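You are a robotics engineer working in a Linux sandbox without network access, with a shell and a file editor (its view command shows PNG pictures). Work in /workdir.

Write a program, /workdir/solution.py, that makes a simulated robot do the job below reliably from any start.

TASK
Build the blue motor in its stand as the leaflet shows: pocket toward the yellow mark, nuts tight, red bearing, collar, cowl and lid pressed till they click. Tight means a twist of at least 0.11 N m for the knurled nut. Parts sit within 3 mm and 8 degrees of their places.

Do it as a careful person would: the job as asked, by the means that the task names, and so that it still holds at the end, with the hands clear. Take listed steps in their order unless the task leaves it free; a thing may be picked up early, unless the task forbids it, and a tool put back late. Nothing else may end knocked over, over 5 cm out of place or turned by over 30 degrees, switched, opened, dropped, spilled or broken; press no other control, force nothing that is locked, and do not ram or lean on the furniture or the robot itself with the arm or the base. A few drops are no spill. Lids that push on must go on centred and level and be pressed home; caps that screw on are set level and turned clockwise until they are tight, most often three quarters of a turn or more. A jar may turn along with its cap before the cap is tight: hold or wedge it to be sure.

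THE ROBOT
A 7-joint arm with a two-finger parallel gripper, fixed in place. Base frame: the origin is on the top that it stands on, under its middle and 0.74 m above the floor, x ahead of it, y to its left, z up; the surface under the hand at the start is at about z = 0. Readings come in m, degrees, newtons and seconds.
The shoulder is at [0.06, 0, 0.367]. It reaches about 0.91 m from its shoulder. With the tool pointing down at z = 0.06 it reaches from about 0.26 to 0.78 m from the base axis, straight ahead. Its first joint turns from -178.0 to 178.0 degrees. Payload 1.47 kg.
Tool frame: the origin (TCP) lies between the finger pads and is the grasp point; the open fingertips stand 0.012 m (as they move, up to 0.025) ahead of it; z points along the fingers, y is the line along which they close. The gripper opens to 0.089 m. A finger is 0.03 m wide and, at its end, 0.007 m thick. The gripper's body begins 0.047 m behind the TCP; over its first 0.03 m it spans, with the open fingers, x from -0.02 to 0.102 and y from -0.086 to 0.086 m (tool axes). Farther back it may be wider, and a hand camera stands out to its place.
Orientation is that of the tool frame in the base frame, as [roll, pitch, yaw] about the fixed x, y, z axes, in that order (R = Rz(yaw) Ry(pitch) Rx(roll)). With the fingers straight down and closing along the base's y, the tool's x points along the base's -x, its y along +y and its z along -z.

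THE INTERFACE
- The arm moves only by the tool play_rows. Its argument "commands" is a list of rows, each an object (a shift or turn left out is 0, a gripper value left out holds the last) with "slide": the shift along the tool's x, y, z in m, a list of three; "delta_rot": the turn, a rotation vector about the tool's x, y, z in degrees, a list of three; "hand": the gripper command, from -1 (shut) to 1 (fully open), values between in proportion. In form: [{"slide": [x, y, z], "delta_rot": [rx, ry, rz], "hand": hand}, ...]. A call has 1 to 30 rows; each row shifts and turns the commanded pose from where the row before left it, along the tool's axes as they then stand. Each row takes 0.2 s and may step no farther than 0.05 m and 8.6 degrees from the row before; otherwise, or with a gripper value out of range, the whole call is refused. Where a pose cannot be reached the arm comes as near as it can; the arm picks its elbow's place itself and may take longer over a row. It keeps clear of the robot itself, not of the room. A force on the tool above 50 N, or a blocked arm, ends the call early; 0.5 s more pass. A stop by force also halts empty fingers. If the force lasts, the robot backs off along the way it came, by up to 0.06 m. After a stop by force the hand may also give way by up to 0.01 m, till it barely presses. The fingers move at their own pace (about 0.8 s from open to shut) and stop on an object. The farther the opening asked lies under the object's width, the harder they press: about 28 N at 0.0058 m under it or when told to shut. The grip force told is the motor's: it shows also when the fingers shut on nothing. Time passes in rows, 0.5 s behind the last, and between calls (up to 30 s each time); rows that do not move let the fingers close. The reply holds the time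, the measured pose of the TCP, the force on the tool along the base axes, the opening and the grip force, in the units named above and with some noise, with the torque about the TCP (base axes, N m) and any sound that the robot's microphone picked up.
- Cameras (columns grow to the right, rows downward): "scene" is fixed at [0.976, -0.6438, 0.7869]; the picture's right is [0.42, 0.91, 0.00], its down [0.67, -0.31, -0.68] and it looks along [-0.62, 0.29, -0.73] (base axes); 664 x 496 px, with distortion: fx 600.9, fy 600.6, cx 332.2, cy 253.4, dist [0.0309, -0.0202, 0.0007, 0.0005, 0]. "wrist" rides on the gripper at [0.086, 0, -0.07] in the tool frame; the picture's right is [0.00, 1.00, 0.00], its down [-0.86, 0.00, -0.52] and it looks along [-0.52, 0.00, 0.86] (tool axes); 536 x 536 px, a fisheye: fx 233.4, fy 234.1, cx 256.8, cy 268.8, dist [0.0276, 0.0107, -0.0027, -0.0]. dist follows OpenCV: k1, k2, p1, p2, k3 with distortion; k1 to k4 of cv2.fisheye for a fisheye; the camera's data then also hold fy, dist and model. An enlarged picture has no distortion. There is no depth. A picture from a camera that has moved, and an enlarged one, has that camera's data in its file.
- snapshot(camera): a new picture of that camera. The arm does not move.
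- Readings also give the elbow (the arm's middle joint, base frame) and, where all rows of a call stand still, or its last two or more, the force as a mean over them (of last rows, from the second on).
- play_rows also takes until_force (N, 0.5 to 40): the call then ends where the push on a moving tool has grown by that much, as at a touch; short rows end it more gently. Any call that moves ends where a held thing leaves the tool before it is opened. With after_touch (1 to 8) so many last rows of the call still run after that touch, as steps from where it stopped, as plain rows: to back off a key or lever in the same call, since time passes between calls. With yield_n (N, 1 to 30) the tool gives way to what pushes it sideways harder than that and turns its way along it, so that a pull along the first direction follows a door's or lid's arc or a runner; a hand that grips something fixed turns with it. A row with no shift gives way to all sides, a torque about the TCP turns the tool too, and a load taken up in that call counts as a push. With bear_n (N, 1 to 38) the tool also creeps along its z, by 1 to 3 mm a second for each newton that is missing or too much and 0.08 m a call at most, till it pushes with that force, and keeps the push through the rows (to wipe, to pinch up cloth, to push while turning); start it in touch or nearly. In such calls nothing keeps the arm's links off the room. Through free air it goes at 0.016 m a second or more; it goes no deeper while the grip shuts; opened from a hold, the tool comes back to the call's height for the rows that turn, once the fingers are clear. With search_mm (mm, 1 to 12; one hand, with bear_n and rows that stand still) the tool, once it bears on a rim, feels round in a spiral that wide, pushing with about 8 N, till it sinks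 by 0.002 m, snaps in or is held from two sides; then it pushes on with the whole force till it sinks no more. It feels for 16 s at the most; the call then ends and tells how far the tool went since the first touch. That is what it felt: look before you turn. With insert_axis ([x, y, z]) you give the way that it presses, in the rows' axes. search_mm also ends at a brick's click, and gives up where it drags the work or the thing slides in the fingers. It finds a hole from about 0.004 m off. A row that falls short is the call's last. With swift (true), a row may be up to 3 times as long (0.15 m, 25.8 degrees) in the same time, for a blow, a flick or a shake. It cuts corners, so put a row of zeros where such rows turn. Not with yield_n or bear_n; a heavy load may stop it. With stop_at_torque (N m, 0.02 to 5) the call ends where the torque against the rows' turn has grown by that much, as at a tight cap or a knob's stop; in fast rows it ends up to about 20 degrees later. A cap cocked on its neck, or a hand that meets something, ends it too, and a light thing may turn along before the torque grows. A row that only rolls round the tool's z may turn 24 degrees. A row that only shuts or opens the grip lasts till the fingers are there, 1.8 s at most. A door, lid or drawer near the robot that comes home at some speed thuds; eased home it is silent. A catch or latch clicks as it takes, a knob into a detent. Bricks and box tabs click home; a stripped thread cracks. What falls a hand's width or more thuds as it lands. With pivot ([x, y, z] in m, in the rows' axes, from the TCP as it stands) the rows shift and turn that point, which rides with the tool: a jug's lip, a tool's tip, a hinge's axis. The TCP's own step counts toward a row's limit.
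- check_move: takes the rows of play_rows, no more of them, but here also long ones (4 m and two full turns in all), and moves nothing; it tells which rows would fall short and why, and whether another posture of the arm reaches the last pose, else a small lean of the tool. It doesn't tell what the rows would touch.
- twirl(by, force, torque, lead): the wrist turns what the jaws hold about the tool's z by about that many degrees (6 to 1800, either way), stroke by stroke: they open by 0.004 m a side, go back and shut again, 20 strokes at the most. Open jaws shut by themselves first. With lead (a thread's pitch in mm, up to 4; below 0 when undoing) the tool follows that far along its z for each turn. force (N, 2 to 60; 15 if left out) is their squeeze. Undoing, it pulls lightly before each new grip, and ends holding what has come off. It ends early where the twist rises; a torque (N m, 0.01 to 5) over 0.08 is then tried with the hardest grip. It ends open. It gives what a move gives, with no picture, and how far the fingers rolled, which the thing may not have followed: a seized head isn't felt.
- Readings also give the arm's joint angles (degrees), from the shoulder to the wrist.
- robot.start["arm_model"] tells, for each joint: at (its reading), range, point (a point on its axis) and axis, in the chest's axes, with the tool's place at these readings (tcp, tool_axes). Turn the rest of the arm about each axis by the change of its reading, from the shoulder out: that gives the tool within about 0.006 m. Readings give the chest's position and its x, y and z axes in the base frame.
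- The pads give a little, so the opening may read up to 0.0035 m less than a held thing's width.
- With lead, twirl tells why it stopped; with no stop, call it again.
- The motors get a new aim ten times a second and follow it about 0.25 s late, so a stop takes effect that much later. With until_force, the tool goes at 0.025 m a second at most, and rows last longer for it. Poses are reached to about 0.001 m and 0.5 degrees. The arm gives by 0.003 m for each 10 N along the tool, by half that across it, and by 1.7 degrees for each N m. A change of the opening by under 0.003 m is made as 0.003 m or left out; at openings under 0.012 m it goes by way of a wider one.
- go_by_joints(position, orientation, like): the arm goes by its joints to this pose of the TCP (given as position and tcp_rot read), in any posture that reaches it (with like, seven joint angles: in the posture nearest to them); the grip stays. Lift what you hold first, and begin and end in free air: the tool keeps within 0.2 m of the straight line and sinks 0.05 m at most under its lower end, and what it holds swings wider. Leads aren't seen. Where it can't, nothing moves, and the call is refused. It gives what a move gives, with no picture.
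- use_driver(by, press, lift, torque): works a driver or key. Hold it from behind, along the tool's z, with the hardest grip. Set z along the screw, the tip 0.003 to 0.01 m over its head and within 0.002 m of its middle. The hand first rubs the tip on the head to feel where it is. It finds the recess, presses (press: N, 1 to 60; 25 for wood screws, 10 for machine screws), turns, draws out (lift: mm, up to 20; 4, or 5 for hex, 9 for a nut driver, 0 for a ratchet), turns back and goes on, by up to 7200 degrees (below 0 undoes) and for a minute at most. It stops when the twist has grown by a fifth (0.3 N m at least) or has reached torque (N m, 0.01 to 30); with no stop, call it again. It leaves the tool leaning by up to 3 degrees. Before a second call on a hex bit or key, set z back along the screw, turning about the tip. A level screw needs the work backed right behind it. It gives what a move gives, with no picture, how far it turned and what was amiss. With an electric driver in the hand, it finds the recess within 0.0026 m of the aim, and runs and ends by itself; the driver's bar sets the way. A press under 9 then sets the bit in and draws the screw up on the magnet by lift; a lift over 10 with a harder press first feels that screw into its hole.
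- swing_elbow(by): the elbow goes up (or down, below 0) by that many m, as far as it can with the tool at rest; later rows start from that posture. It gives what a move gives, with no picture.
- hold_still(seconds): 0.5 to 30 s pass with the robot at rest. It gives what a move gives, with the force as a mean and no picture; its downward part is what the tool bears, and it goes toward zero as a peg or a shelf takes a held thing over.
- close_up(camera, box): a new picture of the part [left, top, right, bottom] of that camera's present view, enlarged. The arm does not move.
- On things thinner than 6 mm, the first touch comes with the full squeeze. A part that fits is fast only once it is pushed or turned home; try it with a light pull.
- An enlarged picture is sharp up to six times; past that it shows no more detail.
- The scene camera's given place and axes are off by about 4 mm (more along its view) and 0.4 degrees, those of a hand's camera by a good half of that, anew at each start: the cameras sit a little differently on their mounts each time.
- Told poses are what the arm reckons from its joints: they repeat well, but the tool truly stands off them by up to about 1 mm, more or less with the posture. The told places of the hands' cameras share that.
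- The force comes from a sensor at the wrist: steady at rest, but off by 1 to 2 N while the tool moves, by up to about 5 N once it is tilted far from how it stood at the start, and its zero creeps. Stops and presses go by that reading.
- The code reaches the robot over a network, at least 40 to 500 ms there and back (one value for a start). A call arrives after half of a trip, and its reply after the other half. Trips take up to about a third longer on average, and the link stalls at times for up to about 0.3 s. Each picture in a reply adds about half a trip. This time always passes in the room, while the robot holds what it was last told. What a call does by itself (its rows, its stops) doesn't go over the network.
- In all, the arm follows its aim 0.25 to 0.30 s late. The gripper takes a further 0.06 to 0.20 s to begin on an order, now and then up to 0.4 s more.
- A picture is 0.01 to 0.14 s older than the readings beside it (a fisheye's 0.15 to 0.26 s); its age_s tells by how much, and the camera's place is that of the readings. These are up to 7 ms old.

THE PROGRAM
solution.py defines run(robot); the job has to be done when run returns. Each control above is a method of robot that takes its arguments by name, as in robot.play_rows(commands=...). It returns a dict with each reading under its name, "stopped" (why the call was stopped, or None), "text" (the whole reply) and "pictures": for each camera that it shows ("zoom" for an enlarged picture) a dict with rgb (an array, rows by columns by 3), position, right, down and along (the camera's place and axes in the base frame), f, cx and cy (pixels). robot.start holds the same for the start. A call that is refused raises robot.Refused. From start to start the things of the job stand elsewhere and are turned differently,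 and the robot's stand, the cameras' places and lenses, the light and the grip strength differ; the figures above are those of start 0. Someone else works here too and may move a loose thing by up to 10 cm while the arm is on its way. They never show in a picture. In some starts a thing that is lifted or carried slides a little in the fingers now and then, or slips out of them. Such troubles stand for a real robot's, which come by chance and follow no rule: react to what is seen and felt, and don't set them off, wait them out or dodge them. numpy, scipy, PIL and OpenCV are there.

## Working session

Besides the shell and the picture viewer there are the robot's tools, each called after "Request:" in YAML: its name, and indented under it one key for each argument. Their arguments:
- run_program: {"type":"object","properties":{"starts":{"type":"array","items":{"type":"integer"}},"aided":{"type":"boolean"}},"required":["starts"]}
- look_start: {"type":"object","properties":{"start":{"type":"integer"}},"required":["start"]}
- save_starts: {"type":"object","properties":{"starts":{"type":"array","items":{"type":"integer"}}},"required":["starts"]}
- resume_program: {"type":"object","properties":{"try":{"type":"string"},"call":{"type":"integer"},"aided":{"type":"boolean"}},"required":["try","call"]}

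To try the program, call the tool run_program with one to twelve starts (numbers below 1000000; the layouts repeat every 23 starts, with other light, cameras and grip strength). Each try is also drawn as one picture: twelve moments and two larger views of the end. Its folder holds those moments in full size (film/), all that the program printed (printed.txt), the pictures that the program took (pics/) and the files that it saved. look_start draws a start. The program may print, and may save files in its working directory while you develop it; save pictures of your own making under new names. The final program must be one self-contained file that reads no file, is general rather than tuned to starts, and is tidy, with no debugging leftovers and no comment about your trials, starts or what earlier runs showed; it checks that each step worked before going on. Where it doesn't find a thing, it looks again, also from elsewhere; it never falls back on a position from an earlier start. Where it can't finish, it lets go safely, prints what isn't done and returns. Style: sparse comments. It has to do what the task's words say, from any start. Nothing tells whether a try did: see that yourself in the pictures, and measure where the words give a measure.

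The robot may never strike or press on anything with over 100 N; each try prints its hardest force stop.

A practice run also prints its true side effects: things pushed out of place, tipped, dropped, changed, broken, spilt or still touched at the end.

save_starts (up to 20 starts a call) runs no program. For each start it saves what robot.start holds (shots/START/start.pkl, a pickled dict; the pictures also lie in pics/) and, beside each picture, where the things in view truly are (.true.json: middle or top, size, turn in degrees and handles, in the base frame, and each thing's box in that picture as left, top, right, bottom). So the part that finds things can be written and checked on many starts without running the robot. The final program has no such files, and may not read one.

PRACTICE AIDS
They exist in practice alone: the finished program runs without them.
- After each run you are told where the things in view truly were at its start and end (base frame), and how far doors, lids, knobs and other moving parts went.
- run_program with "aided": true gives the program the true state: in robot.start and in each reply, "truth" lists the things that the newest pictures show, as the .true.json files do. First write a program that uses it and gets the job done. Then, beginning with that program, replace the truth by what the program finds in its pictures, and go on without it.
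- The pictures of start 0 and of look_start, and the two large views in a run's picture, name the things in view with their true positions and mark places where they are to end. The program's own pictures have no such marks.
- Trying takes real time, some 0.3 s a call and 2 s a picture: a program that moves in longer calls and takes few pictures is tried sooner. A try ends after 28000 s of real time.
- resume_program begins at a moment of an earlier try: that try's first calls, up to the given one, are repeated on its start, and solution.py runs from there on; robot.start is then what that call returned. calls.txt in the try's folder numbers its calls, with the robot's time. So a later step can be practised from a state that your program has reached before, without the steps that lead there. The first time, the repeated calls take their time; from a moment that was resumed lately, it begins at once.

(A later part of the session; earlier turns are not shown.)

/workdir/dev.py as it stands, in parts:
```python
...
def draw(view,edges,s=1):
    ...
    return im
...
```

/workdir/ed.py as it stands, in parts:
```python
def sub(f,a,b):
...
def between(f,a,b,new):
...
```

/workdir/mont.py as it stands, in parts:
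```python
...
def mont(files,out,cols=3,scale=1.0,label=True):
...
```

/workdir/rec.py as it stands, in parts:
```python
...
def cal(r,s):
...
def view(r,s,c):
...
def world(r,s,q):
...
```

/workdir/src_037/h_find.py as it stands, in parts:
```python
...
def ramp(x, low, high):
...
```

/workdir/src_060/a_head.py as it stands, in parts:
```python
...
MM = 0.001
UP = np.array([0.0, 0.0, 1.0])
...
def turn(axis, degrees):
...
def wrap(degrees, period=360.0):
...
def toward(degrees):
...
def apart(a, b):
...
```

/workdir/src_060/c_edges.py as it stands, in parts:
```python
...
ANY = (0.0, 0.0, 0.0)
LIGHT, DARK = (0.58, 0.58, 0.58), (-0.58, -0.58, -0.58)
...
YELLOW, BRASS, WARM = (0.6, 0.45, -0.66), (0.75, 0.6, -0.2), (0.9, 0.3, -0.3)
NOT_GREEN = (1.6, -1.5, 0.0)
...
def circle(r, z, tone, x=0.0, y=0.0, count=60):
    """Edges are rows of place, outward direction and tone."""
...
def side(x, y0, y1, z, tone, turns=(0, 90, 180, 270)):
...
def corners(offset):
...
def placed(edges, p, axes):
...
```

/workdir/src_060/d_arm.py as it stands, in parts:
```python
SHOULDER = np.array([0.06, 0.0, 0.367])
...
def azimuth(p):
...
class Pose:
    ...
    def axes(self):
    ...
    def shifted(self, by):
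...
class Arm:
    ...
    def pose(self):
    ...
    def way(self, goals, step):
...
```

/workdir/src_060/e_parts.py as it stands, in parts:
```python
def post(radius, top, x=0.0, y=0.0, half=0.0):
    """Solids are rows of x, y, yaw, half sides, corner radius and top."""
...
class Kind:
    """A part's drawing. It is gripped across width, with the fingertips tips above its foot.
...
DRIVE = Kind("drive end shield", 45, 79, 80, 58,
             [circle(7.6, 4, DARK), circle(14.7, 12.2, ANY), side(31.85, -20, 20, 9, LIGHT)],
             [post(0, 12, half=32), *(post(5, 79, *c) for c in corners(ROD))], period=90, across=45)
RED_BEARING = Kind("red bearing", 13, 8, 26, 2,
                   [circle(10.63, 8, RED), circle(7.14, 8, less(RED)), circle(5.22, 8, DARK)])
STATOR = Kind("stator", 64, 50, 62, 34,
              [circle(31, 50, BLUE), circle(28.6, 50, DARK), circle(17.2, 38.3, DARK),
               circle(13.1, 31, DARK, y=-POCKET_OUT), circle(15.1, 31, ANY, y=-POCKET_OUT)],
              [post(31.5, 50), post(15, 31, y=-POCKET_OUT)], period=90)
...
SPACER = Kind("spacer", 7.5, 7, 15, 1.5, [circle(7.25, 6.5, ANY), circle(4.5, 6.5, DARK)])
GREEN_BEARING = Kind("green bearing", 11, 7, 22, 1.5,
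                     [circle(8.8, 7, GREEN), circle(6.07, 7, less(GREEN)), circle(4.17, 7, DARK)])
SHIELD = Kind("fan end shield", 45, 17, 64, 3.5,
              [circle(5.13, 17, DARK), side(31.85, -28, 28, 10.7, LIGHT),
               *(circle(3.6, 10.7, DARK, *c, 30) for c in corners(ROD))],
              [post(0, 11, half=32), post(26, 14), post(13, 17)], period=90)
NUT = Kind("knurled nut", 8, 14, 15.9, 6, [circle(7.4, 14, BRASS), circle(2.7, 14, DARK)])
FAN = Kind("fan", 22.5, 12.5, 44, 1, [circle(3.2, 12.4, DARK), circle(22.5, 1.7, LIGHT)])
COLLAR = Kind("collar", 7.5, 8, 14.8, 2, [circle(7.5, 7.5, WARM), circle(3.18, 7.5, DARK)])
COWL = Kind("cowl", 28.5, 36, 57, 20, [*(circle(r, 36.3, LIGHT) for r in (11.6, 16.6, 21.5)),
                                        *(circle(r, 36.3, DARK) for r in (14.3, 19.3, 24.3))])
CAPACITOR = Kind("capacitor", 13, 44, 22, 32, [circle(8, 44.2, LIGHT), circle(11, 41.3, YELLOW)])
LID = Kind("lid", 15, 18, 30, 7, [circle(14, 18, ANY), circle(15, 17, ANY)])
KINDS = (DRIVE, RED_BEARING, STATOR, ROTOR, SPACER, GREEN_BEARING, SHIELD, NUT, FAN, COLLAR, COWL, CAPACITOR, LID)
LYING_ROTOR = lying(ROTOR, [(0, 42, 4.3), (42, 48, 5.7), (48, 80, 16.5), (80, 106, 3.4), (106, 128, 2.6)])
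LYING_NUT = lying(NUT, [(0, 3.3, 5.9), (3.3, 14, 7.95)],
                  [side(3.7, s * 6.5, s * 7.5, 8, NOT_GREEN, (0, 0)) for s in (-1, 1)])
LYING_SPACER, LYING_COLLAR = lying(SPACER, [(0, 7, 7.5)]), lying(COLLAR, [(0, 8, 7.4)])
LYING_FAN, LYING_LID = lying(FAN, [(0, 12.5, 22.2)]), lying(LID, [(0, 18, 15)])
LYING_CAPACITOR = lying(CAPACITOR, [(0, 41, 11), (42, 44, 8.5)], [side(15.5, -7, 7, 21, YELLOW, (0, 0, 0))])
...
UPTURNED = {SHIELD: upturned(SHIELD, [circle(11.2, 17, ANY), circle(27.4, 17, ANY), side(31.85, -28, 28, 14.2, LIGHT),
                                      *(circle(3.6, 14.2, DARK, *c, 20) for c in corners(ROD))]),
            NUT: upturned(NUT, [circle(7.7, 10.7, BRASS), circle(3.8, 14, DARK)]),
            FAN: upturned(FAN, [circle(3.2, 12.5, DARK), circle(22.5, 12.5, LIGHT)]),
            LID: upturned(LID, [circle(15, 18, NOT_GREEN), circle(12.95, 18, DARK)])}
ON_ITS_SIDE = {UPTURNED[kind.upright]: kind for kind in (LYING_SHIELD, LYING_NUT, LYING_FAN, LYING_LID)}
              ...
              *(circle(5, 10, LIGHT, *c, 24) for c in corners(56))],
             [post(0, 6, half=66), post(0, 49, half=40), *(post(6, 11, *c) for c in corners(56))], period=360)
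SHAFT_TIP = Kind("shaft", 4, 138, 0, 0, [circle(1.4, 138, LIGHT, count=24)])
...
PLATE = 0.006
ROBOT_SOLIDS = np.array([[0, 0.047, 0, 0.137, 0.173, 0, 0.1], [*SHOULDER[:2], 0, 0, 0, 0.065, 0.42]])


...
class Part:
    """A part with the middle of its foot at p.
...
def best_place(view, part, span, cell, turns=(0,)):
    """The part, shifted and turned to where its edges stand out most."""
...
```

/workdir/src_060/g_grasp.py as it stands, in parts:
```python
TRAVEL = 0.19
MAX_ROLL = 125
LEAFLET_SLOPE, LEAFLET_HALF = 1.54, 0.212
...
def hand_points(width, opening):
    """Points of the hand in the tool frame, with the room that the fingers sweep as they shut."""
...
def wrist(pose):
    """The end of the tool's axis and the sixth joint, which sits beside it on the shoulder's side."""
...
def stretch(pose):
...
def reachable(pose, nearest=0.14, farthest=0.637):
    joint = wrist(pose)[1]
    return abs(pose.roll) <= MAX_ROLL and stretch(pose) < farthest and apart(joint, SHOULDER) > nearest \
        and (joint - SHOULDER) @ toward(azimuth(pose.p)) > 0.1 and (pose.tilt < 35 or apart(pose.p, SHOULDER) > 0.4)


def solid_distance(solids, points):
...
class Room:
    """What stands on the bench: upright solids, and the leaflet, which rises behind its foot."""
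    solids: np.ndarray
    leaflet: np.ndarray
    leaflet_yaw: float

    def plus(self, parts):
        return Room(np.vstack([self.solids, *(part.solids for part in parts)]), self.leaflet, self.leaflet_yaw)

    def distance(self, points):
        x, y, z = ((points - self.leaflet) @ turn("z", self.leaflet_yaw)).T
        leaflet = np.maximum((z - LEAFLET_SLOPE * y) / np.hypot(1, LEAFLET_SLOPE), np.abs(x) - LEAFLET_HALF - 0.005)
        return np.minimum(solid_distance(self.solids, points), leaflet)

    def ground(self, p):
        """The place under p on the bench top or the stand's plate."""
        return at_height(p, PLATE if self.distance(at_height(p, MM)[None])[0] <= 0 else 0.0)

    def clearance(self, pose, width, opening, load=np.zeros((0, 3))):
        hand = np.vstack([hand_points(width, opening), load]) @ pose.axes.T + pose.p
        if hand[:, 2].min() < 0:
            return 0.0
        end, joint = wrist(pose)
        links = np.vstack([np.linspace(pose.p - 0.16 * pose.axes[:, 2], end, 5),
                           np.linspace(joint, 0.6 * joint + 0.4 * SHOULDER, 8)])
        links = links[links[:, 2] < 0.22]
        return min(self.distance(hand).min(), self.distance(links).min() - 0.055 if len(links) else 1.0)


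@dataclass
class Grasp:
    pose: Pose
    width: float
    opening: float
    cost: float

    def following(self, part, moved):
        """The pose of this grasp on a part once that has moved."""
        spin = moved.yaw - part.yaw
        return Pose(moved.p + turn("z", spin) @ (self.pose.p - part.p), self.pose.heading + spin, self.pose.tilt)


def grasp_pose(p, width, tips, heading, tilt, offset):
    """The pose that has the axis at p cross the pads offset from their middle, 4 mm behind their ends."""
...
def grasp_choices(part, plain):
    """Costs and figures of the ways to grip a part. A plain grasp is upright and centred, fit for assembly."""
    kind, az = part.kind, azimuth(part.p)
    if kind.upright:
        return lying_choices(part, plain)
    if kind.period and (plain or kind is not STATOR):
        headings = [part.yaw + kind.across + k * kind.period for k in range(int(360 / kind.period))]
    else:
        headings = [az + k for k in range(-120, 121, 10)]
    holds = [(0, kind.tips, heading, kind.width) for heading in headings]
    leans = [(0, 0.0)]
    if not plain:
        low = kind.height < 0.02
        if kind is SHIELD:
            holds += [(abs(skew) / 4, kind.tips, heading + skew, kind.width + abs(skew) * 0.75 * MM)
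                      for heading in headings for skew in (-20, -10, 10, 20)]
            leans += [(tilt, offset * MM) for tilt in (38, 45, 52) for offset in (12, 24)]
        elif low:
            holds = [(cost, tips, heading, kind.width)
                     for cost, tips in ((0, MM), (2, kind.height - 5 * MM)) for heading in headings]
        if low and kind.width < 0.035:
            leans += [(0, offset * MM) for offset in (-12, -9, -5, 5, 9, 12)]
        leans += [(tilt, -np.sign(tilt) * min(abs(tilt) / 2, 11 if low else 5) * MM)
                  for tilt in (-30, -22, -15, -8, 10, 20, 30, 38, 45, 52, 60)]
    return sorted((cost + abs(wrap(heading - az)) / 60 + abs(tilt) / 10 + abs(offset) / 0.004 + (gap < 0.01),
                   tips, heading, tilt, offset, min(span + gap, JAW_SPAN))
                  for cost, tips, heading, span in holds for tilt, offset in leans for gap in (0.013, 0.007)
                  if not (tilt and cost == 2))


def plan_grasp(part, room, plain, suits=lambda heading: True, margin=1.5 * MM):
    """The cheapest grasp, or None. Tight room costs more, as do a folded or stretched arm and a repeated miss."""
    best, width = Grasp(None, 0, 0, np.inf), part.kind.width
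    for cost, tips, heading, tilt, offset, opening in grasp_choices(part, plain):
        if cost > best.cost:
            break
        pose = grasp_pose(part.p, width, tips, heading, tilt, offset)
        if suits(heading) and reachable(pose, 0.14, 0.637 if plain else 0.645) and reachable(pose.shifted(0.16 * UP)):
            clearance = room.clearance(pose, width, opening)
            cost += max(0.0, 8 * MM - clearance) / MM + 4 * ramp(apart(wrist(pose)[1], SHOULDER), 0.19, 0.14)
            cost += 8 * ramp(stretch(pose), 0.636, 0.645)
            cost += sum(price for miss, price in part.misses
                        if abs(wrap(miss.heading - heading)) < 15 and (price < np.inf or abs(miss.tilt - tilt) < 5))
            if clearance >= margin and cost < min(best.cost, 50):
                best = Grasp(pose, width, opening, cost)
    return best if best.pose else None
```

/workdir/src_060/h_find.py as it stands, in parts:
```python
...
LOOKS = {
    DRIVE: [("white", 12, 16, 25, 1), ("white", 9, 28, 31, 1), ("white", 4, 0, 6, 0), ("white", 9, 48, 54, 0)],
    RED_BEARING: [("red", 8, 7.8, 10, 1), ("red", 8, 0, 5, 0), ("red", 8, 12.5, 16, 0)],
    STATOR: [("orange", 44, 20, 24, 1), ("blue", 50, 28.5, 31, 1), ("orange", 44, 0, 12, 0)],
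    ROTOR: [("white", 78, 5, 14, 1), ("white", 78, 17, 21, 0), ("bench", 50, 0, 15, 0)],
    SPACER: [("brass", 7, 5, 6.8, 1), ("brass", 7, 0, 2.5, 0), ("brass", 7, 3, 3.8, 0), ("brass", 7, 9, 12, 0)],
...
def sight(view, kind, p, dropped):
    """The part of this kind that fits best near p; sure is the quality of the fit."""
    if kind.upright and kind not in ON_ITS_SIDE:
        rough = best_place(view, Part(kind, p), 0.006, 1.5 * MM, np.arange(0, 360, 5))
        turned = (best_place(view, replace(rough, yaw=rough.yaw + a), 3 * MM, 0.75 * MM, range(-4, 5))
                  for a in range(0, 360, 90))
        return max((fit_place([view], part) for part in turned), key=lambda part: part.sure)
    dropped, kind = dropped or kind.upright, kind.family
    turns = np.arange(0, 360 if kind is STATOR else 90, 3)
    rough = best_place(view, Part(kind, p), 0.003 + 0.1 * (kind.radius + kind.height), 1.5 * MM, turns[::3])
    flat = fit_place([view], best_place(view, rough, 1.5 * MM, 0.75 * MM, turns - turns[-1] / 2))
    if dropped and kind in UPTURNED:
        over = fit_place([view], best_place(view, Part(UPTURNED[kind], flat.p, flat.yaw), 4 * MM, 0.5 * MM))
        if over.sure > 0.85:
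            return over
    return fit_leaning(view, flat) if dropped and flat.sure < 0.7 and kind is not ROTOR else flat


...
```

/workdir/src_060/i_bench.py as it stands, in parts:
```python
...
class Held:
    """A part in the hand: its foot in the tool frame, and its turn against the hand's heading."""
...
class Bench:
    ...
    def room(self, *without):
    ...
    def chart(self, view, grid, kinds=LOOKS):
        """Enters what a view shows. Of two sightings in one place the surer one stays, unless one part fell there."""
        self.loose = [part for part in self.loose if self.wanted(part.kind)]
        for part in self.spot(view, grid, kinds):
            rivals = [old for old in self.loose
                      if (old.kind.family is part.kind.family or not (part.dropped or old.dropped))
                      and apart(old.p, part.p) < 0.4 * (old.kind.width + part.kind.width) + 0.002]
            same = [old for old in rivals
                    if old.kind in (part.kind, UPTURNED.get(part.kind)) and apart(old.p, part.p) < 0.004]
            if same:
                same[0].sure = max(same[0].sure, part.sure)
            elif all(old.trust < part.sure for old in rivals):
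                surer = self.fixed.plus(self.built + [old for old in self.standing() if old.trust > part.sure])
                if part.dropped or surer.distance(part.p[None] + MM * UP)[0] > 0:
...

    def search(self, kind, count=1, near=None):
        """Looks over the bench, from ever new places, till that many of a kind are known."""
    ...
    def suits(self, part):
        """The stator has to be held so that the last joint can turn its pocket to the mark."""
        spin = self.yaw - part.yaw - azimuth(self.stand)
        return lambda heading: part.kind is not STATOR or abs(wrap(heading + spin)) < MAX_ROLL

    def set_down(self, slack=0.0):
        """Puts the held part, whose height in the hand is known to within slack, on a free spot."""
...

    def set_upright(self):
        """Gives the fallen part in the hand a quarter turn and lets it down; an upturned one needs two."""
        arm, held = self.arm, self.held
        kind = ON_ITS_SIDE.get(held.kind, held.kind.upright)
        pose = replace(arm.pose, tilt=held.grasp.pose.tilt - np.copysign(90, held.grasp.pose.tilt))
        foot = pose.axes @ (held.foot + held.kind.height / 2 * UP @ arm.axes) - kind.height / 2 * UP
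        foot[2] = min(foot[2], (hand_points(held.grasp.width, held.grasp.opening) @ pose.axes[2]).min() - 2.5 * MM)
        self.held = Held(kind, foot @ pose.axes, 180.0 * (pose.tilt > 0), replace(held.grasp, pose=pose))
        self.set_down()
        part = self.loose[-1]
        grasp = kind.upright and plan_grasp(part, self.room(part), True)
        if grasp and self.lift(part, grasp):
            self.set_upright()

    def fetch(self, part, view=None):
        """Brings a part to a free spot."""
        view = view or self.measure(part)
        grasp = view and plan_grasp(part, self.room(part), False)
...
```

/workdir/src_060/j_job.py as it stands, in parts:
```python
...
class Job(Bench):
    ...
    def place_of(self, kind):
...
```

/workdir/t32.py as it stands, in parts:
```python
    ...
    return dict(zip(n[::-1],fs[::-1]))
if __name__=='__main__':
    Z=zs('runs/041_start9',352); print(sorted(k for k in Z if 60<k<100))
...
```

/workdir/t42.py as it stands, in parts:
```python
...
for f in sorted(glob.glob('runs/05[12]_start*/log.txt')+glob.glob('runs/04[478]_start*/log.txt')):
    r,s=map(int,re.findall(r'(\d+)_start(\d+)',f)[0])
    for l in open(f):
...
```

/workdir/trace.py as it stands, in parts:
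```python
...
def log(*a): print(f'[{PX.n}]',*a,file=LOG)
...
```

View /workdir/v/a.png

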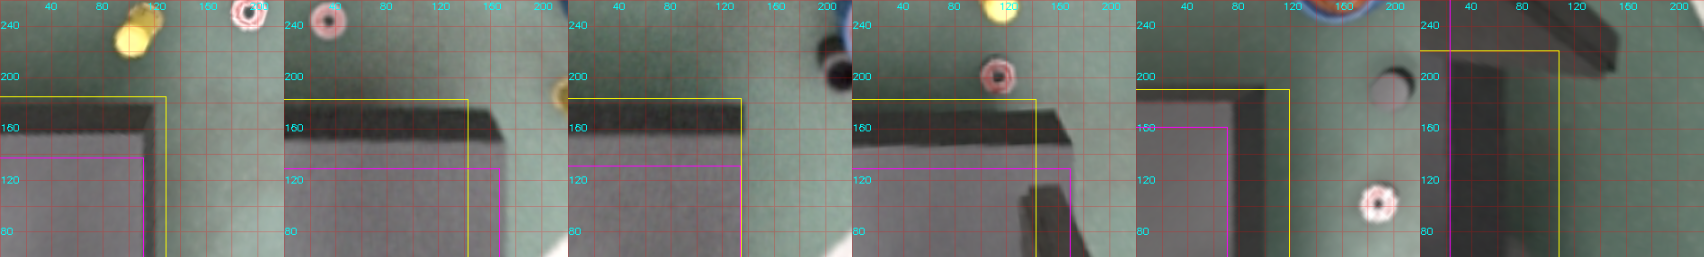

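```bash
cd /workdir && cat > up.py <<'P'
import re,glob,collections,sys
out=collections.defaultdict(list)
for f in sorted(glob.glob('runs/0[4-9][0-9]_start*/log.txt')):
    if int(f[5:8])<int(sys.argv[1]): continue
    L=[l for l in open(f) if re.search(r'\] (measure|lift|TROUBLE)',l)]
    for i,l in enumerate(L[:-2]):
        m=re.search(r'measure (.*?) (LYING|UPTURNED)',l)
        n=re.search(r'\] lift (?!FAIL).* tilt (-?\d+)',L[i+1])
        if m and n and 'MISS' not in l:
            j=i+2; t=[n[1]]
            while j<len(L)-1 and (k:=re.search(r'\] lift .* tilt (-?\d+)',L[j])): t.append(k[1]); j+=1
            x=L[j]; res='slip' if 'TROUBLE' in x else 'miss' if 'MISS' in x else 'ly' if 'LYING' in x else 'upt' if 'UPTURNED' in x else 'OK'
            out[m[1],m[2],'/'.join(t)].append(res)
for k in sorted(out): print(k,dict(collections.Counter(out[k])))
P
python3 up.py 40
```

```text
('capacitor', 'LYING', '-30') {'miss': 1, 'OK': 3, 'ly': 1}
('capacitor', 'LYING', '0') {'slip': 1}
('capacitor', 'LYING', '60') {'OK': 1, 'slip': 1}
('drive end shield', 'LYING', '0') {'miss': 1, 'ly': 1}
('drive end shield', 'LYING', '60') {'OK': 2, 'slip': 1}
('fan', 'LYING', '52') {'upt': 2}
('fan', 'LYING', '60') {'upt': 1, 'OK': 3}
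('fan', 'UPTURNED', '-30/52') {'miss': 1}
('fan', 'UPTURNED', '52/-30') {'miss': 1}
('fan', 'UPTURNED', '52/45') {'OK': 1}
('fan', 'UPTURNED', '60') {'miss': 2}
('fan', 'UPTURNED', '60/60') {'OK': 2, 'miss': 1}
('fan end shield', 'UPTURNED', '45') {'slip': 1}
('fan end shield', 'UPTURNED', '52/-30') {'miss': 1}
('fan end shield', 'UPTURNED', '52/52') {'OK': 1}
('fan end shield', 'UPTURNED', '60') {'slip': 1}
('fan end shield', 'UPTURNED', '60/60') {'OK': 2}
('knurled nut', 'LYING', '-30') {'OK': 6, 'miss': 9, 'upt': 1}
('knurled nut', 'LYING', '0') {'ly': 7, 'slip': 2, 'OK': 1}
('knurled nut', 'LYING', '15') {'ly': 2}
('knurled nut', 'LYING', '30') {'ly': 1}
('knurled nut', 'LYING', '45') {'OK': 1, 'ly': 1, 'miss': 1}
('knurled nut', 'LYING', '52') {'slip': 1, 'OK': 2}
('knurled nut', 'LYING', '60') {'OK': 5, 'miss': 2}
('knurled nut', 'UPTURNED', '-15') {'upt': 1}
('knurled nut', 'UPTURNED', '52') {'miss': 1}
('knurled nut', 'UPTURNED', '60') {'OK': 3, 'slip': 1, 'ly': 1, 'miss': 1}
('knurled nut', 'UPTURNED', '60/60') {'miss': 1, 'OK': 1}
('lid', 'LYING', '-30') {'upt': 1, 'OK': 1}
('lid', 'LYING', '45') {'OK': 1}
('lid', 'LYING', '52') {'OK': 1}
('lid', 'LYING', '60') {'upt': 2, 'OK': 1}
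('lid', 'UPTURNED', '60') {'miss': 2, 'ly': 1}
('lid', 'UPTURNED', '60/60') {'OK': 2}
('rotor', 'LYING', '0') {'ly': 1}
('rotor', 'LYING', '45') {'OK': 4}
```

```bash
cd /workdir && cat truth.py | head -30; ls shots | wc -l; cat > t64.py <<'P'
from rec import *
def mk(r,a,zc,tone):
    E=[circle(r,7,tone,count=30),circle(2.7,7,DARK,count=30),*(side(7.95,s*-5,s*3,8,NOT_GREEN,(180-90*s,)) for s in (-1,1))]
    E[:2]=[placed(e,zc*MM*UP,turn("y",-a)) for e in E[:2]]
    return Kind(NUT.name,10,16,15.9,1,E,period=360,upright=NUT)
V=[(view(60,1004,c),world(60,1004,p)) for c,p in ((569,[-54.5,-166,0]),(584,[-54.5,-166,0]),(623,[-54.5,-166,0]),(532,[-13.9,-165.6,0]))]
for r in (7.4,7.8):
  for a in (50,56,62):
    for tone in (ANY,BRASS,NOT_GREEN):
      K=mk(r,a,8.3,tone); S=[sight(v,K,p,True) for v,p in V]; print(r,a,tone,[(round(s.sure,2),round(s.yaw%360)) for s in S])
K=mk(7.8,56,8.3,ANY); mont([draw(v,sight(v,K,p,True).edges,2)[350:750,350:750].copy() for v,p in V[:2]],'v/a.png',2,1)
P
python3 t64.py
```

```text
import pickle,json,numpy as np
def start(i): return pickle.load(open(f'/workdir/shots/{i}/start.pkl','rb'))
def things(i): return json.load(open(f'/workdir/shots/{i%23}/pics/000_scene.true.json'))['things']
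SH={'drive end shield':'drive','blue motor stator':'stator','cage rotor':'rotor','bearing spacer':'spacer','green sealed bearing':'green','fan end shield':'shield','cooling fan':'fan','little yellow capacitor':'cap','red sealed bearing':'red','knurled nut':'nut','fan collar':'collar','blue fan cowl':'cowl','pocket lid':'lid'}
def load(path):
    import cv2
    p=json.load(open(path[:-4]+'.json'))
    for k in ('position','right','down','along','dist'):
        if k in p: p[k]=np.array(p[k],float)
    p['rgb']=cv2.imread(path)[:,:,::-1].copy()
    return p
103
7.4 50 (0.0, 0.0, 0.0) [(0.74, 8), (0.75, 8), (0.53, 22), (0.46, 142)]
7.4 50 (0.75, 0.6, -0.2) [(0.61, 16), (0.74, 8), (0.72, 8), (0.35, 59)]
7.4 50 (1.6, -1.5, 0.0) [(0.6, 8), (0.61, 8), (0.6, 7), (0.35, 97)]
7.4 56 (0.0, 0.0, 0.0) [(0.86, 8), (0.88, 7), (0.85, 7), (0.56, 91)]
7.4 56 (0.75, 0.6, -0.2) [(0.56, 20), (0.5, 20), (0.68, 8), (0.36, 96)]
7.4 56 (1.6, -1.5, 0.0) [(0.78, 8), (0.76, 8), (0.75, 7), (0.39, 221)]
7.4 62 (0.0, 0.0, 0.0) [(0.47, 355), (0.54, 1), (0.58, 3), (0.46, 93)]
7.4 62 (0.75, 0.6, -0.2) [(0.39, 26), (0.4, 208), (0.46, 20), (0.38, 182)]
7.4 62 (1.6, -1.5, 0.0) [(0.58, 5), (0.58, 11), (0.58, 7), (0.49, 2)]
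7.8 50 (0.0, 0.0, 0.0) [(0.67, 7), (0.68, 7), (0.68, 14), (0.47, 145)]
7.8 50 (0.75, 0.6, -0.2) [(0.67, 7), (0.65, 8), (0.64, 7), (0.36, 98)]
7.8 50 (1.6, -1.5, 0.0) [(0.57, 8), (0.64, 8), (0.61, 7), (0.38, 89)]
7.8 56 (0.0, 0.0, 0.0) [(0.68, 8), (0.67, 7), (0.68, 7), (0.47, 355)]
7.8 56 (0.75, 0.6, -0.2) [(0.65, 7), (0.58, 18), (0.64, 7), (0.38, 234)]
7.8 56 (1.6, -1.5, 0.0) [(0.67, 8), (0.67, 7), (0.62, 7), (0.31, 325)]
7.8 62 (0.0, 0.0, 0.0) [(0.65, 7), (0.65, 8), (0.65, 8), (0.49, 92)]
7.8 62 (0.75, 0.6, -0.2) [(0.46, 9), (0.54, 6), (0.51, 7), (0.4, 105)]
7.8 62 (1.6, -1.5, 0.0) [(0.58, 7), (0.58, 7), (0.56, 7), (0.33, 50)]
```

View /workdir/v/a.png

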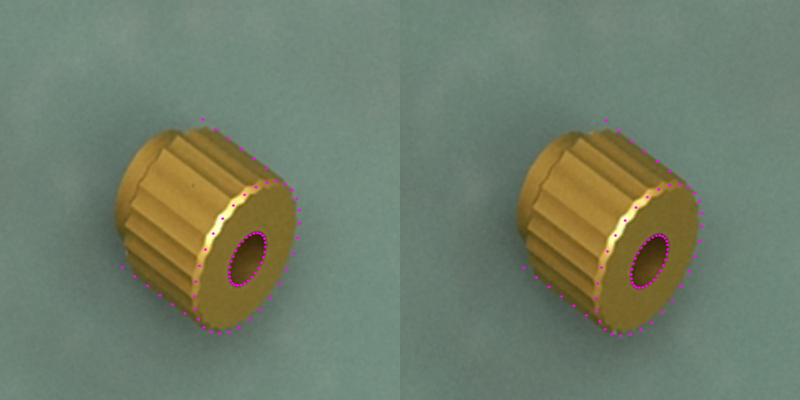

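```bash
cd /workdir && nproc && cat > cov.py <<'P'
from rec import *
from multiprocessing import Pool
import collections
CAL={}
for f in sorted(glob.glob('runs/0[4-6][0-9]_start*/cal.pkl')):
    r,s=map(int,re.findall(r'(\d+)_start(\d+)',f)[0])
    if r>=44: CAL[s%23]=(r,s)
def built_before(kind,stand,yaw):
    j=Job.__new__(Job); j.built=[]; j.frame=Part(DRIVE,stand,yaw); j.shaft=stand; j.pocket=stand-0.0495*toward(yaw+90)
    for k in KINDS[:KINDS.index(kind.family)]+(NUT,)*0:
        for _ in range(4 if k is NUT else 1): j.built.append(Part(k,j.place_of(k),yaw))
    return j.built
KS=dict(red=RED_BEARING,spacer=SPACER,green=GREEN_BEARING,nut=NUT,lnut=LYING_NUT,fan=FAN,collar=COLLAR,lid=LID,cap=CAPACITOR,lcap=LYING_CAPACITOR,lrotor=LYING_ROTOR,shield=SHIELD,cowl=COWL,stator=STATOR)
def one(a):
    name,L=a; kind=KS[name]; R=np.random.default_rng(L); stand,yaw,_,_,fixed=cal(*CAL[L]); room=fixed.plus(built_before(kind,stand,yaw)); out=[]
    while len(out)<12:
        q=R.uniform(-0.14,0.14,3)*[1,1,0]; p=stand+turn('z',yaw)@q; part=Part(kind,fixed.ground(p),R.uniform(0,360))
        fp=part.footprint; edge=np.abs((fp-stand)@turn('z',yaw))[:,:2].max(1)
        on=part.p[2]>0
        if on and room.distance(fp+MM*UP).min()<=0: continue
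        if not on and not 0.064<edge.min()<0.09: continue
        if on and q[1]<-0.04 and abs(q[0])<0.025: continue
        g=plan_grasp(part,room,False); out.append((name,L,on,q*1000,part.yaw-yaw,g and (g.cost,g.pose.roll,g.pose.tilt)))
    return out
if __name__=='__main__':
    names=sys.argv[1:] or list(KS)
    O=[x for o in Pool(8).map(one,[(n,L) for n in names for L in CAL]) for x in o]; pickle.dump(O,open('v/cov.pkl','wb'))
    for n in names:
        print(n,*['%s %d/%d'%('plate' if on else 'bench',sum(x[5] is None for x in O if x[0]==n and x[2]==on),sum(1 for x in O if x[0]==n and x[2]==on)) for on in (False,True)],end=' | ')
P
time python3 cov.py
```

```text
2
Still running in the background as job /tmp/bash_jobs.1000/70286affebe2 (pid 15533).
```

```bash
kill -- -$(cat /tmp/bash_jobs.1000/70286affebe2/pid); cd /workdir && cat > t65.py <<'P'
from cov import *
import time,cProfile
print(len(CAL))
for n in ('spacer','lnut','shield','lrotor'):
    t=time.time(); o=one((n,3)); print(n,time.time()-t,[x[5] and round(x[5][0]) for x in o])
P
OMP_NUM_THREADS=1 timeout 200 python3 t65.py
```

```text
23
spacer 12.570735216140747 [None, 1, 0, 1, 1, 4, 0, 16, 3, None, None, 2]
lnut 0.4414529800415039 [None, 3, 3, 6, 8, None, 1, None, 4, None, None, 13]
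shield 0.08147263526916504 [1, 2, 2, 1, 1, 1, 1, 1, 0, 0, 1, 0]
lrotor 0.22456598281860352 [4, 7, None, 1, 5, 1, 0, 1, 4, 0, 4, None]
```

```bash
cd /workdir && PYTHONPATH=. python3 - <<'P'
from ed import *
# nuts
sub('e','''LYING_SPACER, LYING_COLLAR''','''SLUMPED_NUT = Kind(NUT.name, 10, 16, 15.9, 1,
                   [*(placed(circle(r, 7, tone, count=30), 8.3 * MM * UP, turn("y", -56))
                      for r, tone in ((7.4, ANY), (2.7, DARK))), side(7.95, -3, 3, 8, NOT_GREEN, (90, 270))],
                   period=360, upright=NUT)
LYING_SPACER, LYING_COLLAR''')
sub('h','''        rough = best_place(view, Part(kind, p), 0.006, 1.5 * MM, np.arange(0, 360, 5))
        turned = (best_place(view, replace(rough, yaw=rough.yaw + a), 3 * MM, 0.75 * MM, range(-4, 5))
                  for a in range(0, 360, 90))
''','''        shapes = (LYING_NUT, SLUMPED_NUT) if kind.upright is NUT else (kind,)
        roughs = (best_place(view, Part(shape, p), 0.006, 1.5 * MM, np.arange(0, 360, 5)) for shape in shapes)
        turned = (best_place(view, replace(rough, yaw=rough.yaw + a), 3 * MM, 0.75 * MM, range(-4, 5))
                  for rough in roughs for a in range(0, 360, 90))
''')
sub('i','''            same = [old for old in rivals
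                    if old.kind in (part.kind, UPTURNED.get(part.kind)) and apart(old.p, part.p) < 0.004]
''','''            same = [old for old in rivals if apart(old.p, part.p) < 0.004
                    and (old.kind is part.kind or old.kind not in LOOKS and old.kind.family is part.kind.family)]
''')
sub('e','''             [post(0, 6, half=66), post(0, 49, half=40), *(post(6, 11, *c) for c in corners(56))], period=360)''',
'''             [post(0, 6, half=66), post(0, 49, half=40), *(post(6, 11, *c) for c in corners(56)),
              *(post(1, 7.5, x, -54, half=10) for x in (-16, 0, 16))], period=360)''')
between('i','    def set_upright(self):','        self.set_down()\n        part = self.loose[-1]','''    def set_upright(self):
        """Gives the fallen part in the hand a quarter turn and lets it down; an upturned one needs two.

        Where the fingers would meet the bench first, the turn stops short and the part tips the rest of the way.
        """
        arm, held = self.arm, self.held
        kind, tilt = ON_ITS_SIDE.get(held.kind, held.kind.upright), held.grasp.pose.tilt
        middle = held.foot + held.kind.height / 2 * UP @ arm.axes
        for short in range(0, 25, 3):
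            pose = replace(arm.pose, tilt=tilt - np.copysign(90 - short, tilt))
            foot = pose.axes @ middle - (toward(short) @ [kind.height / 2, 0.37 * kind.width, 0]) * UP
            fingers = (hand_points(held.grasp.width, held.grasp.opening) @ pose.axes[2]).min()
            if foot[2] < fingers - 1.5 * MM:
                break
        foot[2] = min(foot[2], fingers - 2.5 * MM)
        self.held = Held(kind, foot @ pose.axes, 180.0 * (tilt < 0), replace(held.grasp, pose=pose))
''')
sub('g','''    slants = [(0, 0, 60), (1.5, 0, 52), (3, 0, 45), (3, 180, -30)] if plain else \\
''','''    slants = [(0, 0, 60), (2, 0, 55), (3, 0, 45), (3, 180, -30)][:2 if kind.height < 0.017 else 4] if plain else \\
''')
# wider roll, and the base's overhang
sub('e','''ROBOT_SOLIDS = np.array([[0, 0.047, 0, 0.137, 0.173, 0, 0.1], [*SHOULDER[:2], 0, 0, 0, 0.065, 0.42]])
''','''ROBOT_SOLIDS = np.array([[0, 0.047, 0, 0.09, 0.125, 0, 0.1], post(120, 100), post(65, 420, SHOULDER[0] / MM)])
BASE, BASE_HEADROOM = np.array([[-0.137, -0.126, 0], [0.137, 0.22, 0.1]]), 0.068
''')
sub('g','MAX_ROLL = 125','EASY_ROLL, MAX_ROLL = 125, 168')
sub('i','abs(wrap(heading + spin)) < MAX_ROLL','abs(wrap(heading + spin)) < EASY_ROLL')
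sub('g','''        and (joint - SHOULDER) @ toward(azimuth(pose.p)) > 0.1 and (pose.tilt < 35 or apart(pose.p, SHOULDER) > 0.4)''',
'''        and (joint - SHOULDER) @ toward(azimuth(pose.p)) > 0.1 \\
        and (pose.tilt < 35 or apart(pose.p, SHOULDER) > 0.4 or abs(pose.roll) > EASY_ROLL)''')
sub('g','''    """What stands on the bench: upright solids, and the leaflet, which rises behind its foot."""''',
'''    """What stands on the bench: upright solids, the leaflet, which rises behind its foot, and the robot's base.

    The base overhangs the bench, but counts as solid down to headroom.
    """''')
sub('g','''    leaflet_yaw: float

''','''    leaflet_yaw: float
    headroom: float = 0.0

''')
sub('g','''        return Room(np.vstack([self.solids, *(part.solids for part in parts)]), self.leaflet, self.leaflet_yaw)
''','''        return replace(self, solids=np.vstack([self.solids, *(part.solids for part in parts)]))

    @property
    def under_base(self):
        return replace(self, headroom=BASE_HEADROOM)
''')
sub('g','''        return np.minimum(solid_distance(self.solids, points), leaflet)
''','''        base = np.linalg.norm(points - np.clip(points, BASE[0] + self.headroom * UP, BASE[1]), axis=1)
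        return np.min([solid_distance(self.solids, points), leaflet, base], axis=0)
''')
sub('g','''        if hand[:, 2].min() < 0:
''','''        if hand[:, 2].min() < 0 or self.distance(hand[::13]).min() <= 0:
''')
sub('g','''class Grasp:
    pose: Pose
    width: float
    opening: float
    cost: float
''','''class Grasp:
    """The hand comes down at pose shifted by back, which is nothing unless it has to reach under the base."""
    pose: Pose
    width: float
    opening: float
    cost: float
    back: np.ndarray = None
''')
sub('g','headings = [az + k for k in range(-120, 121, 10)]','headings = az + np.r_[-166, -160:161:10, 166]')
between('g','def plan_grasp(',None,'''def plan_grasp(part, room, plain, suits=lambda heading: True, margin=1.5 * MM):
    """The cheapest grasp, or None. Tight room costs more, as do a folded or stretched arm and a repeated miss."""
    best, width = Grasp(None, 0, 0, np.inf), part.kind.width
    by_base = apart(part.p, np.clip(part.p, *BASE)) < 0.05
    for cost, tips, heading, tilt, offset, opening in grasp_choices(part, plain):
        if cost > best.cost:
            break
        pose, back = grasp_pose(part.p, width, tips, heading, tilt, offset), np.zeros(3)
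        if suits(heading) and reachable(pose, 0.14, 0.637 if plain else 0.645) and reachable(pose.shifted(0.16 * UP)) \\
                and (abs(pose.roll) < EASY_ROLL or not plain):
            clearance = room.clearance(pose, width, opening)
            if clearance < margin and by_base and tilt and not plain:
                cost, back = cost + 6, -np.sign(tilt) * (0.055 + part.kind.radius) * toward(heading)
                clearance = min(room.under_base.clearance(pose, width, opening),
                                room.clearance(pose.shifted(back), width, opening))
            cost += max(0.0, 8 * MM - clearance) / MM + 4 * ramp(apart(wrist(pose)[1], SHOULDER), 0.19, 0.14)
            cost += 8 * ramp(stretch(pose), 0.636, 0.645) + 10 * ramp(abs(pose.roll), 110, 170)
            cost += sum(price for miss, price in part.misses
                        if abs(wrap(miss.heading - heading)) < 15 and (price < np.inf or abs(miss.tilt - tilt) < 5))
            if clearance >= margin and cost < min(best.cost, 50):
                best = Grasp(pose, width, opening, cost, back)
    return best if best.pose else None
''')
P
grep -n "fixed" src/i_bench.py src/h_find.py src/j_job.py | cut -c1-170; git diff --stat 2>/dev/null; grep -n "180.0 \* (pose.tilt" src_060/i_bench.py
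```

```text
src/i_bench.py:39:        return self.fixed.plus(part for part in self.standing() + self.built if part not in without)
src/i_bench.py:177:        self.fixed = Room(np.vstack([ROBOT_SOLIDS, Part(STAND, self.stand, self.yaw).solids]), leaflet, yaw)
src/i_bench.py:185:        return spot_parts(view, grid, kinds, self.fixed, self.built, self.fallen)
src/i_bench.py:199:                surer = self.fixed.plus(self.built + [old for old in self.standing() if old.trust > part.sure])
src/i_bench.py:428:        motor = self.fixed.plus([Part(MOTOR, self.stand, self.yaw)])
src/h_find.py:96:def spot_parts(view, grid, kinds, fixed, built, fallen):
src/h_find.py:102:            if fixed.distance(fixed.ground(xy)[None] + MM * UP)[0] > 0:
src/h_find.py:103:                part = sight(view, kind, fixed.ground(xy), kind in fallen and like > 0.25)
src/h_find.py:108:        room = fixed.plus(built + kept)
345:        self.held = Held(kind, foot @ pose.axes, 180.0 * (pose.tilt > 0), replace(held.grasp, pose=pose))
```

```bash
cd /workdir && wc -l src/*.py && diff -r src_060 src | head -400
```

```text
   62 src/a_head.py
  108 src/b_view.py
   87 src/c_edges.py
  163 src/d_arm.py
  205 src/e_parts.py
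   92 src/f_eye.py
  181 src/g_grasp.py
  126 src/h_find.py
  480 src/i_bench.py
  289 src/j_job.py
 1793 total
diff -r src_060/e_parts.py src/e_parts.py
88a89,92
> SLUMPED_NUT = Kind(NUT.name, 10, 16, 15.9, 1,
>                    [*(placed(circle(r, 7, tone, count=30), 8.3 * MM * UP, turn("y", -56))
>                       for r, tone in ((7.4, ANY), (2.7, DARK))), side(7.95, -3, 3, 8, NOT_GREEN, (90, 270))],
>                    period=360, upright=NUT)
116c120,121
<              [post(0, 6, half=66), post(0, 49, half=40), *(post(6, 11, *c) for c in corners(56))], period=360)
---
>              [post(0, 6, half=66), post(0, 49, half=40), *(post(6, 11, *c) for c in corners(56)),
>               *(post(1, 7.5, x, -54, half=10) for x in (-16, 0, 16))], period=360)
120c125,126
< ROBOT_SOLIDS = np.array([[0, 0.047, 0, 0.137, 0.173, 0, 0.1], [*SHOULDER[:2], 0, 0, 0, 0.065, 0.42]])
---
> ROBOT_SOLIDS = np.array([[0, 0.047, 0, 0.09, 0.125, 0, 0.1], post(120, 100), post(65, 420, SHOULDER[0] / MM)])
> BASE, BASE_HEADROOM = np.array([[-0.137, -0.126, 0], [0.137, 0.22, 0.1]]), 0.068
diff -r src_060/g_grasp.py src/g_grasp.py
2c2
< MAX_ROLL = 125
---
> EASY_ROLL, MAX_ROLL = 125, 168
37c37,38
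<         and (joint - SHOULDER) @ toward(azimuth(pose.p)) > 0.1 and (pose.tilt < 35 or apart(pose.p, SHOULDER) > 0.4)
---
>         and (joint - SHOULDER) @ toward(azimuth(pose.p)) > 0.1 \
>         and (pose.tilt < 35 or apart(pose.p, SHOULDER) > 0.4 or abs(pose.roll) > EASY_ROLL)
53c54,57
<     """What stands on the bench: upright solids, and the leaflet, which rises behind its foot."""
---
>     """What stands on the bench: upright solids, the leaflet, which rises behind its foot, and the robot's base.
> 
>     The base overhangs the bench, but counts as solid down to headroom.
>     """
56a61
>     headroom: float = 0.0
59c64,68
<         return Room(np.vstack([self.solids, *(part.solids for part in parts)]), self.leaflet, self.leaflet_yaw)
---
>         return replace(self, solids=np.vstack([self.solids, *(part.solids for part in parts)]))
> 
>     @property
>     def under_base(self):
>         return replace(self, headroom=BASE_HEADROOM)
64c73,74
<         return np.minimum(solid_distance(self.solids, points), leaflet)
---
>         base = np.linalg.norm(points - np.clip(points, BASE[0] + self.headroom * UP, BASE[1]), axis=1)
>         return np.min([solid_distance(self.solids, points), leaflet, base], axis=0)
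72c82
<         if hand[:, 2].min() < 0:
---
>         if hand[:, 2].min() < 0 or self.distance(hand[::13]).min() <= 0:
82a93
>     """The hand comes down at pose shifted by back, which is nothing unless it has to reach under the base."""
86a98
>     back: np.ndarray = None
106c118
<     slants = [(0, 0, 60), (1.5, 0, 52), (3, 0, 45), (3, 180, -30)] if plain else \
---
>     slants = [(0, 0, 60), (2, 0, 55), (3, 0, 45), (3, 180, -30)][:2 if kind.height < 0.017 else 4] if plain else \
126c138
<         headings = [az + k for k in range(-120, 121, 10)]
---
>         headings = az + np.r_[-166, -160:161:10, 166]
150a163
>     by_base = apart(part.p, np.clip(part.p, *BASE)) < 0.05
154,155c167,169
<         pose = grasp_pose(part.p, width, tips, heading, tilt, offset)
<         if suits(heading) and reachable(pose, 0.14, 0.637 if plain else 0.645) and reachable(pose.shifted(0.16 * UP)):
---
>         pose, back = grasp_pose(part.p, width, tips, heading, tilt, offset), np.zeros(3)
>         if suits(heading) and reachable(pose, 0.14, 0.637 if plain else 0.645) and reachable(pose.shifted(0.16 * UP)) \
>                 and (abs(pose.roll) < EASY_ROLL or not plain):
156a171,174
>             if clearance < margin and by_base and tilt and not plain:
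>                 cost, back = cost + 6, -np.sign(tilt) * (0.055 + part.kind.radius) * toward(heading)
>                 clearance = min(room.under_base.clearance(pose, width, opening),
>                                 room.clearance(pose.shifted(back), width, opening))
158c176
<             cost += 8 * ramp(stretch(pose), 0.636, 0.645)
---
>             cost += 8 * ramp(stretch(pose), 0.636, 0.645) + 10 * ramp(abs(pose.roll), 110, 170)
162c180
<                 best = Grasp(pose, width, opening, cost)
---
>                 best = Grasp(pose, width, opening, cost, back)
diff -r src_060/h_find.py src/h_find.py
73c73,74
<         rough = best_place(view, Part(kind, p), 0.006, 1.5 * MM, np.arange(0, 360, 5))
---
>         shapes = (LYING_NUT, SLUMPED_NUT) if kind.upright is NUT else (kind,)
>         roughs = (best_place(view, Part(shape, p), 0.006, 1.5 * MM, np.arange(0, 360, 5)) for shape in shapes)
75c76
<                   for a in range(0, 360, 90))
---
>                   for rough in roughs for a in range(0, 360, 90))
diff -r src_060/i_bench.py src/i_bench.py
194,195c194,195
<             same = [old for old in rivals
<                     if old.kind in (part.kind, UPTURNED.get(part.kind)) and apart(old.p, part.p) < 0.004]
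---
>             same = [old for old in rivals if apart(old.p, part.p) < 0.004
>                     and (old.kind is part.kind or old.kind not in LOOKS and old.kind.family is part.kind.family)]
321c321
<         return lambda heading: part.kind is not STATOR or abs(wrap(heading + spin)) < MAX_ROLL
---
>         return lambda heading: part.kind is not STATOR or abs(wrap(heading + spin)) < EASY_ROLL
339c339,342
<         """Gives the fallen part in the hand a quarter turn and lets it down; an upturned one needs two."""
---
>         """Gives the fallen part in the hand a quarter turn and lets it down; an upturned one needs two.
> 
>         Where the fingers would meet the bench first, the turn stops short and the part tips the rest of the way.
>         """
341,345c344,353
<         kind = ON_ITS_SIDE.get(held.kind, held.kind.upright)
<         pose = replace(arm.pose, tilt=held.grasp.pose.tilt - np.copysign(90, held.grasp.pose.tilt))
<         foot = pose.axes @ (held.foot + held.kind.height / 2 * UP @ arm.axes) - kind.height / 2 * UP
<         foot[2] = min(foot[2], (hand_points(held.grasp.width, held.grasp.opening) @ pose.axes[2]).min() - 2.5 * MM)
<         self.held = Held(kind, foot @ pose.axes, 180.0 * (pose.tilt > 0), replace(held.grasp, pose=pose))
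---
>         kind, tilt = ON_ITS_SIDE.get(held.kind, held.kind.upright), held.grasp.pose.tilt
>         middle = held.foot + held.kind.height / 2 * UP @ arm.axes
>         for short in range(0, 25, 3):
>             pose = replace(arm.pose, tilt=tilt - np.copysign(90 - short, tilt))
>             foot = pose.axes @ middle - (toward(short) @ [kind.height / 2, 0.37 * kind.width, 0]) * UP
>             fingers = (hand_points(held.grasp.width, held.grasp.opening) @ pose.axes[2]).min()
>             if foot[2] < fingers - 1.5 * MM:
>                 break
>         foot[2] = min(foot[2], fingers - 2.5 * MM)
>         self.held = Held(kind, foot @ pose.axes, 180.0 * (tilt < 0), replace(held.grasp, pose=pose))
```

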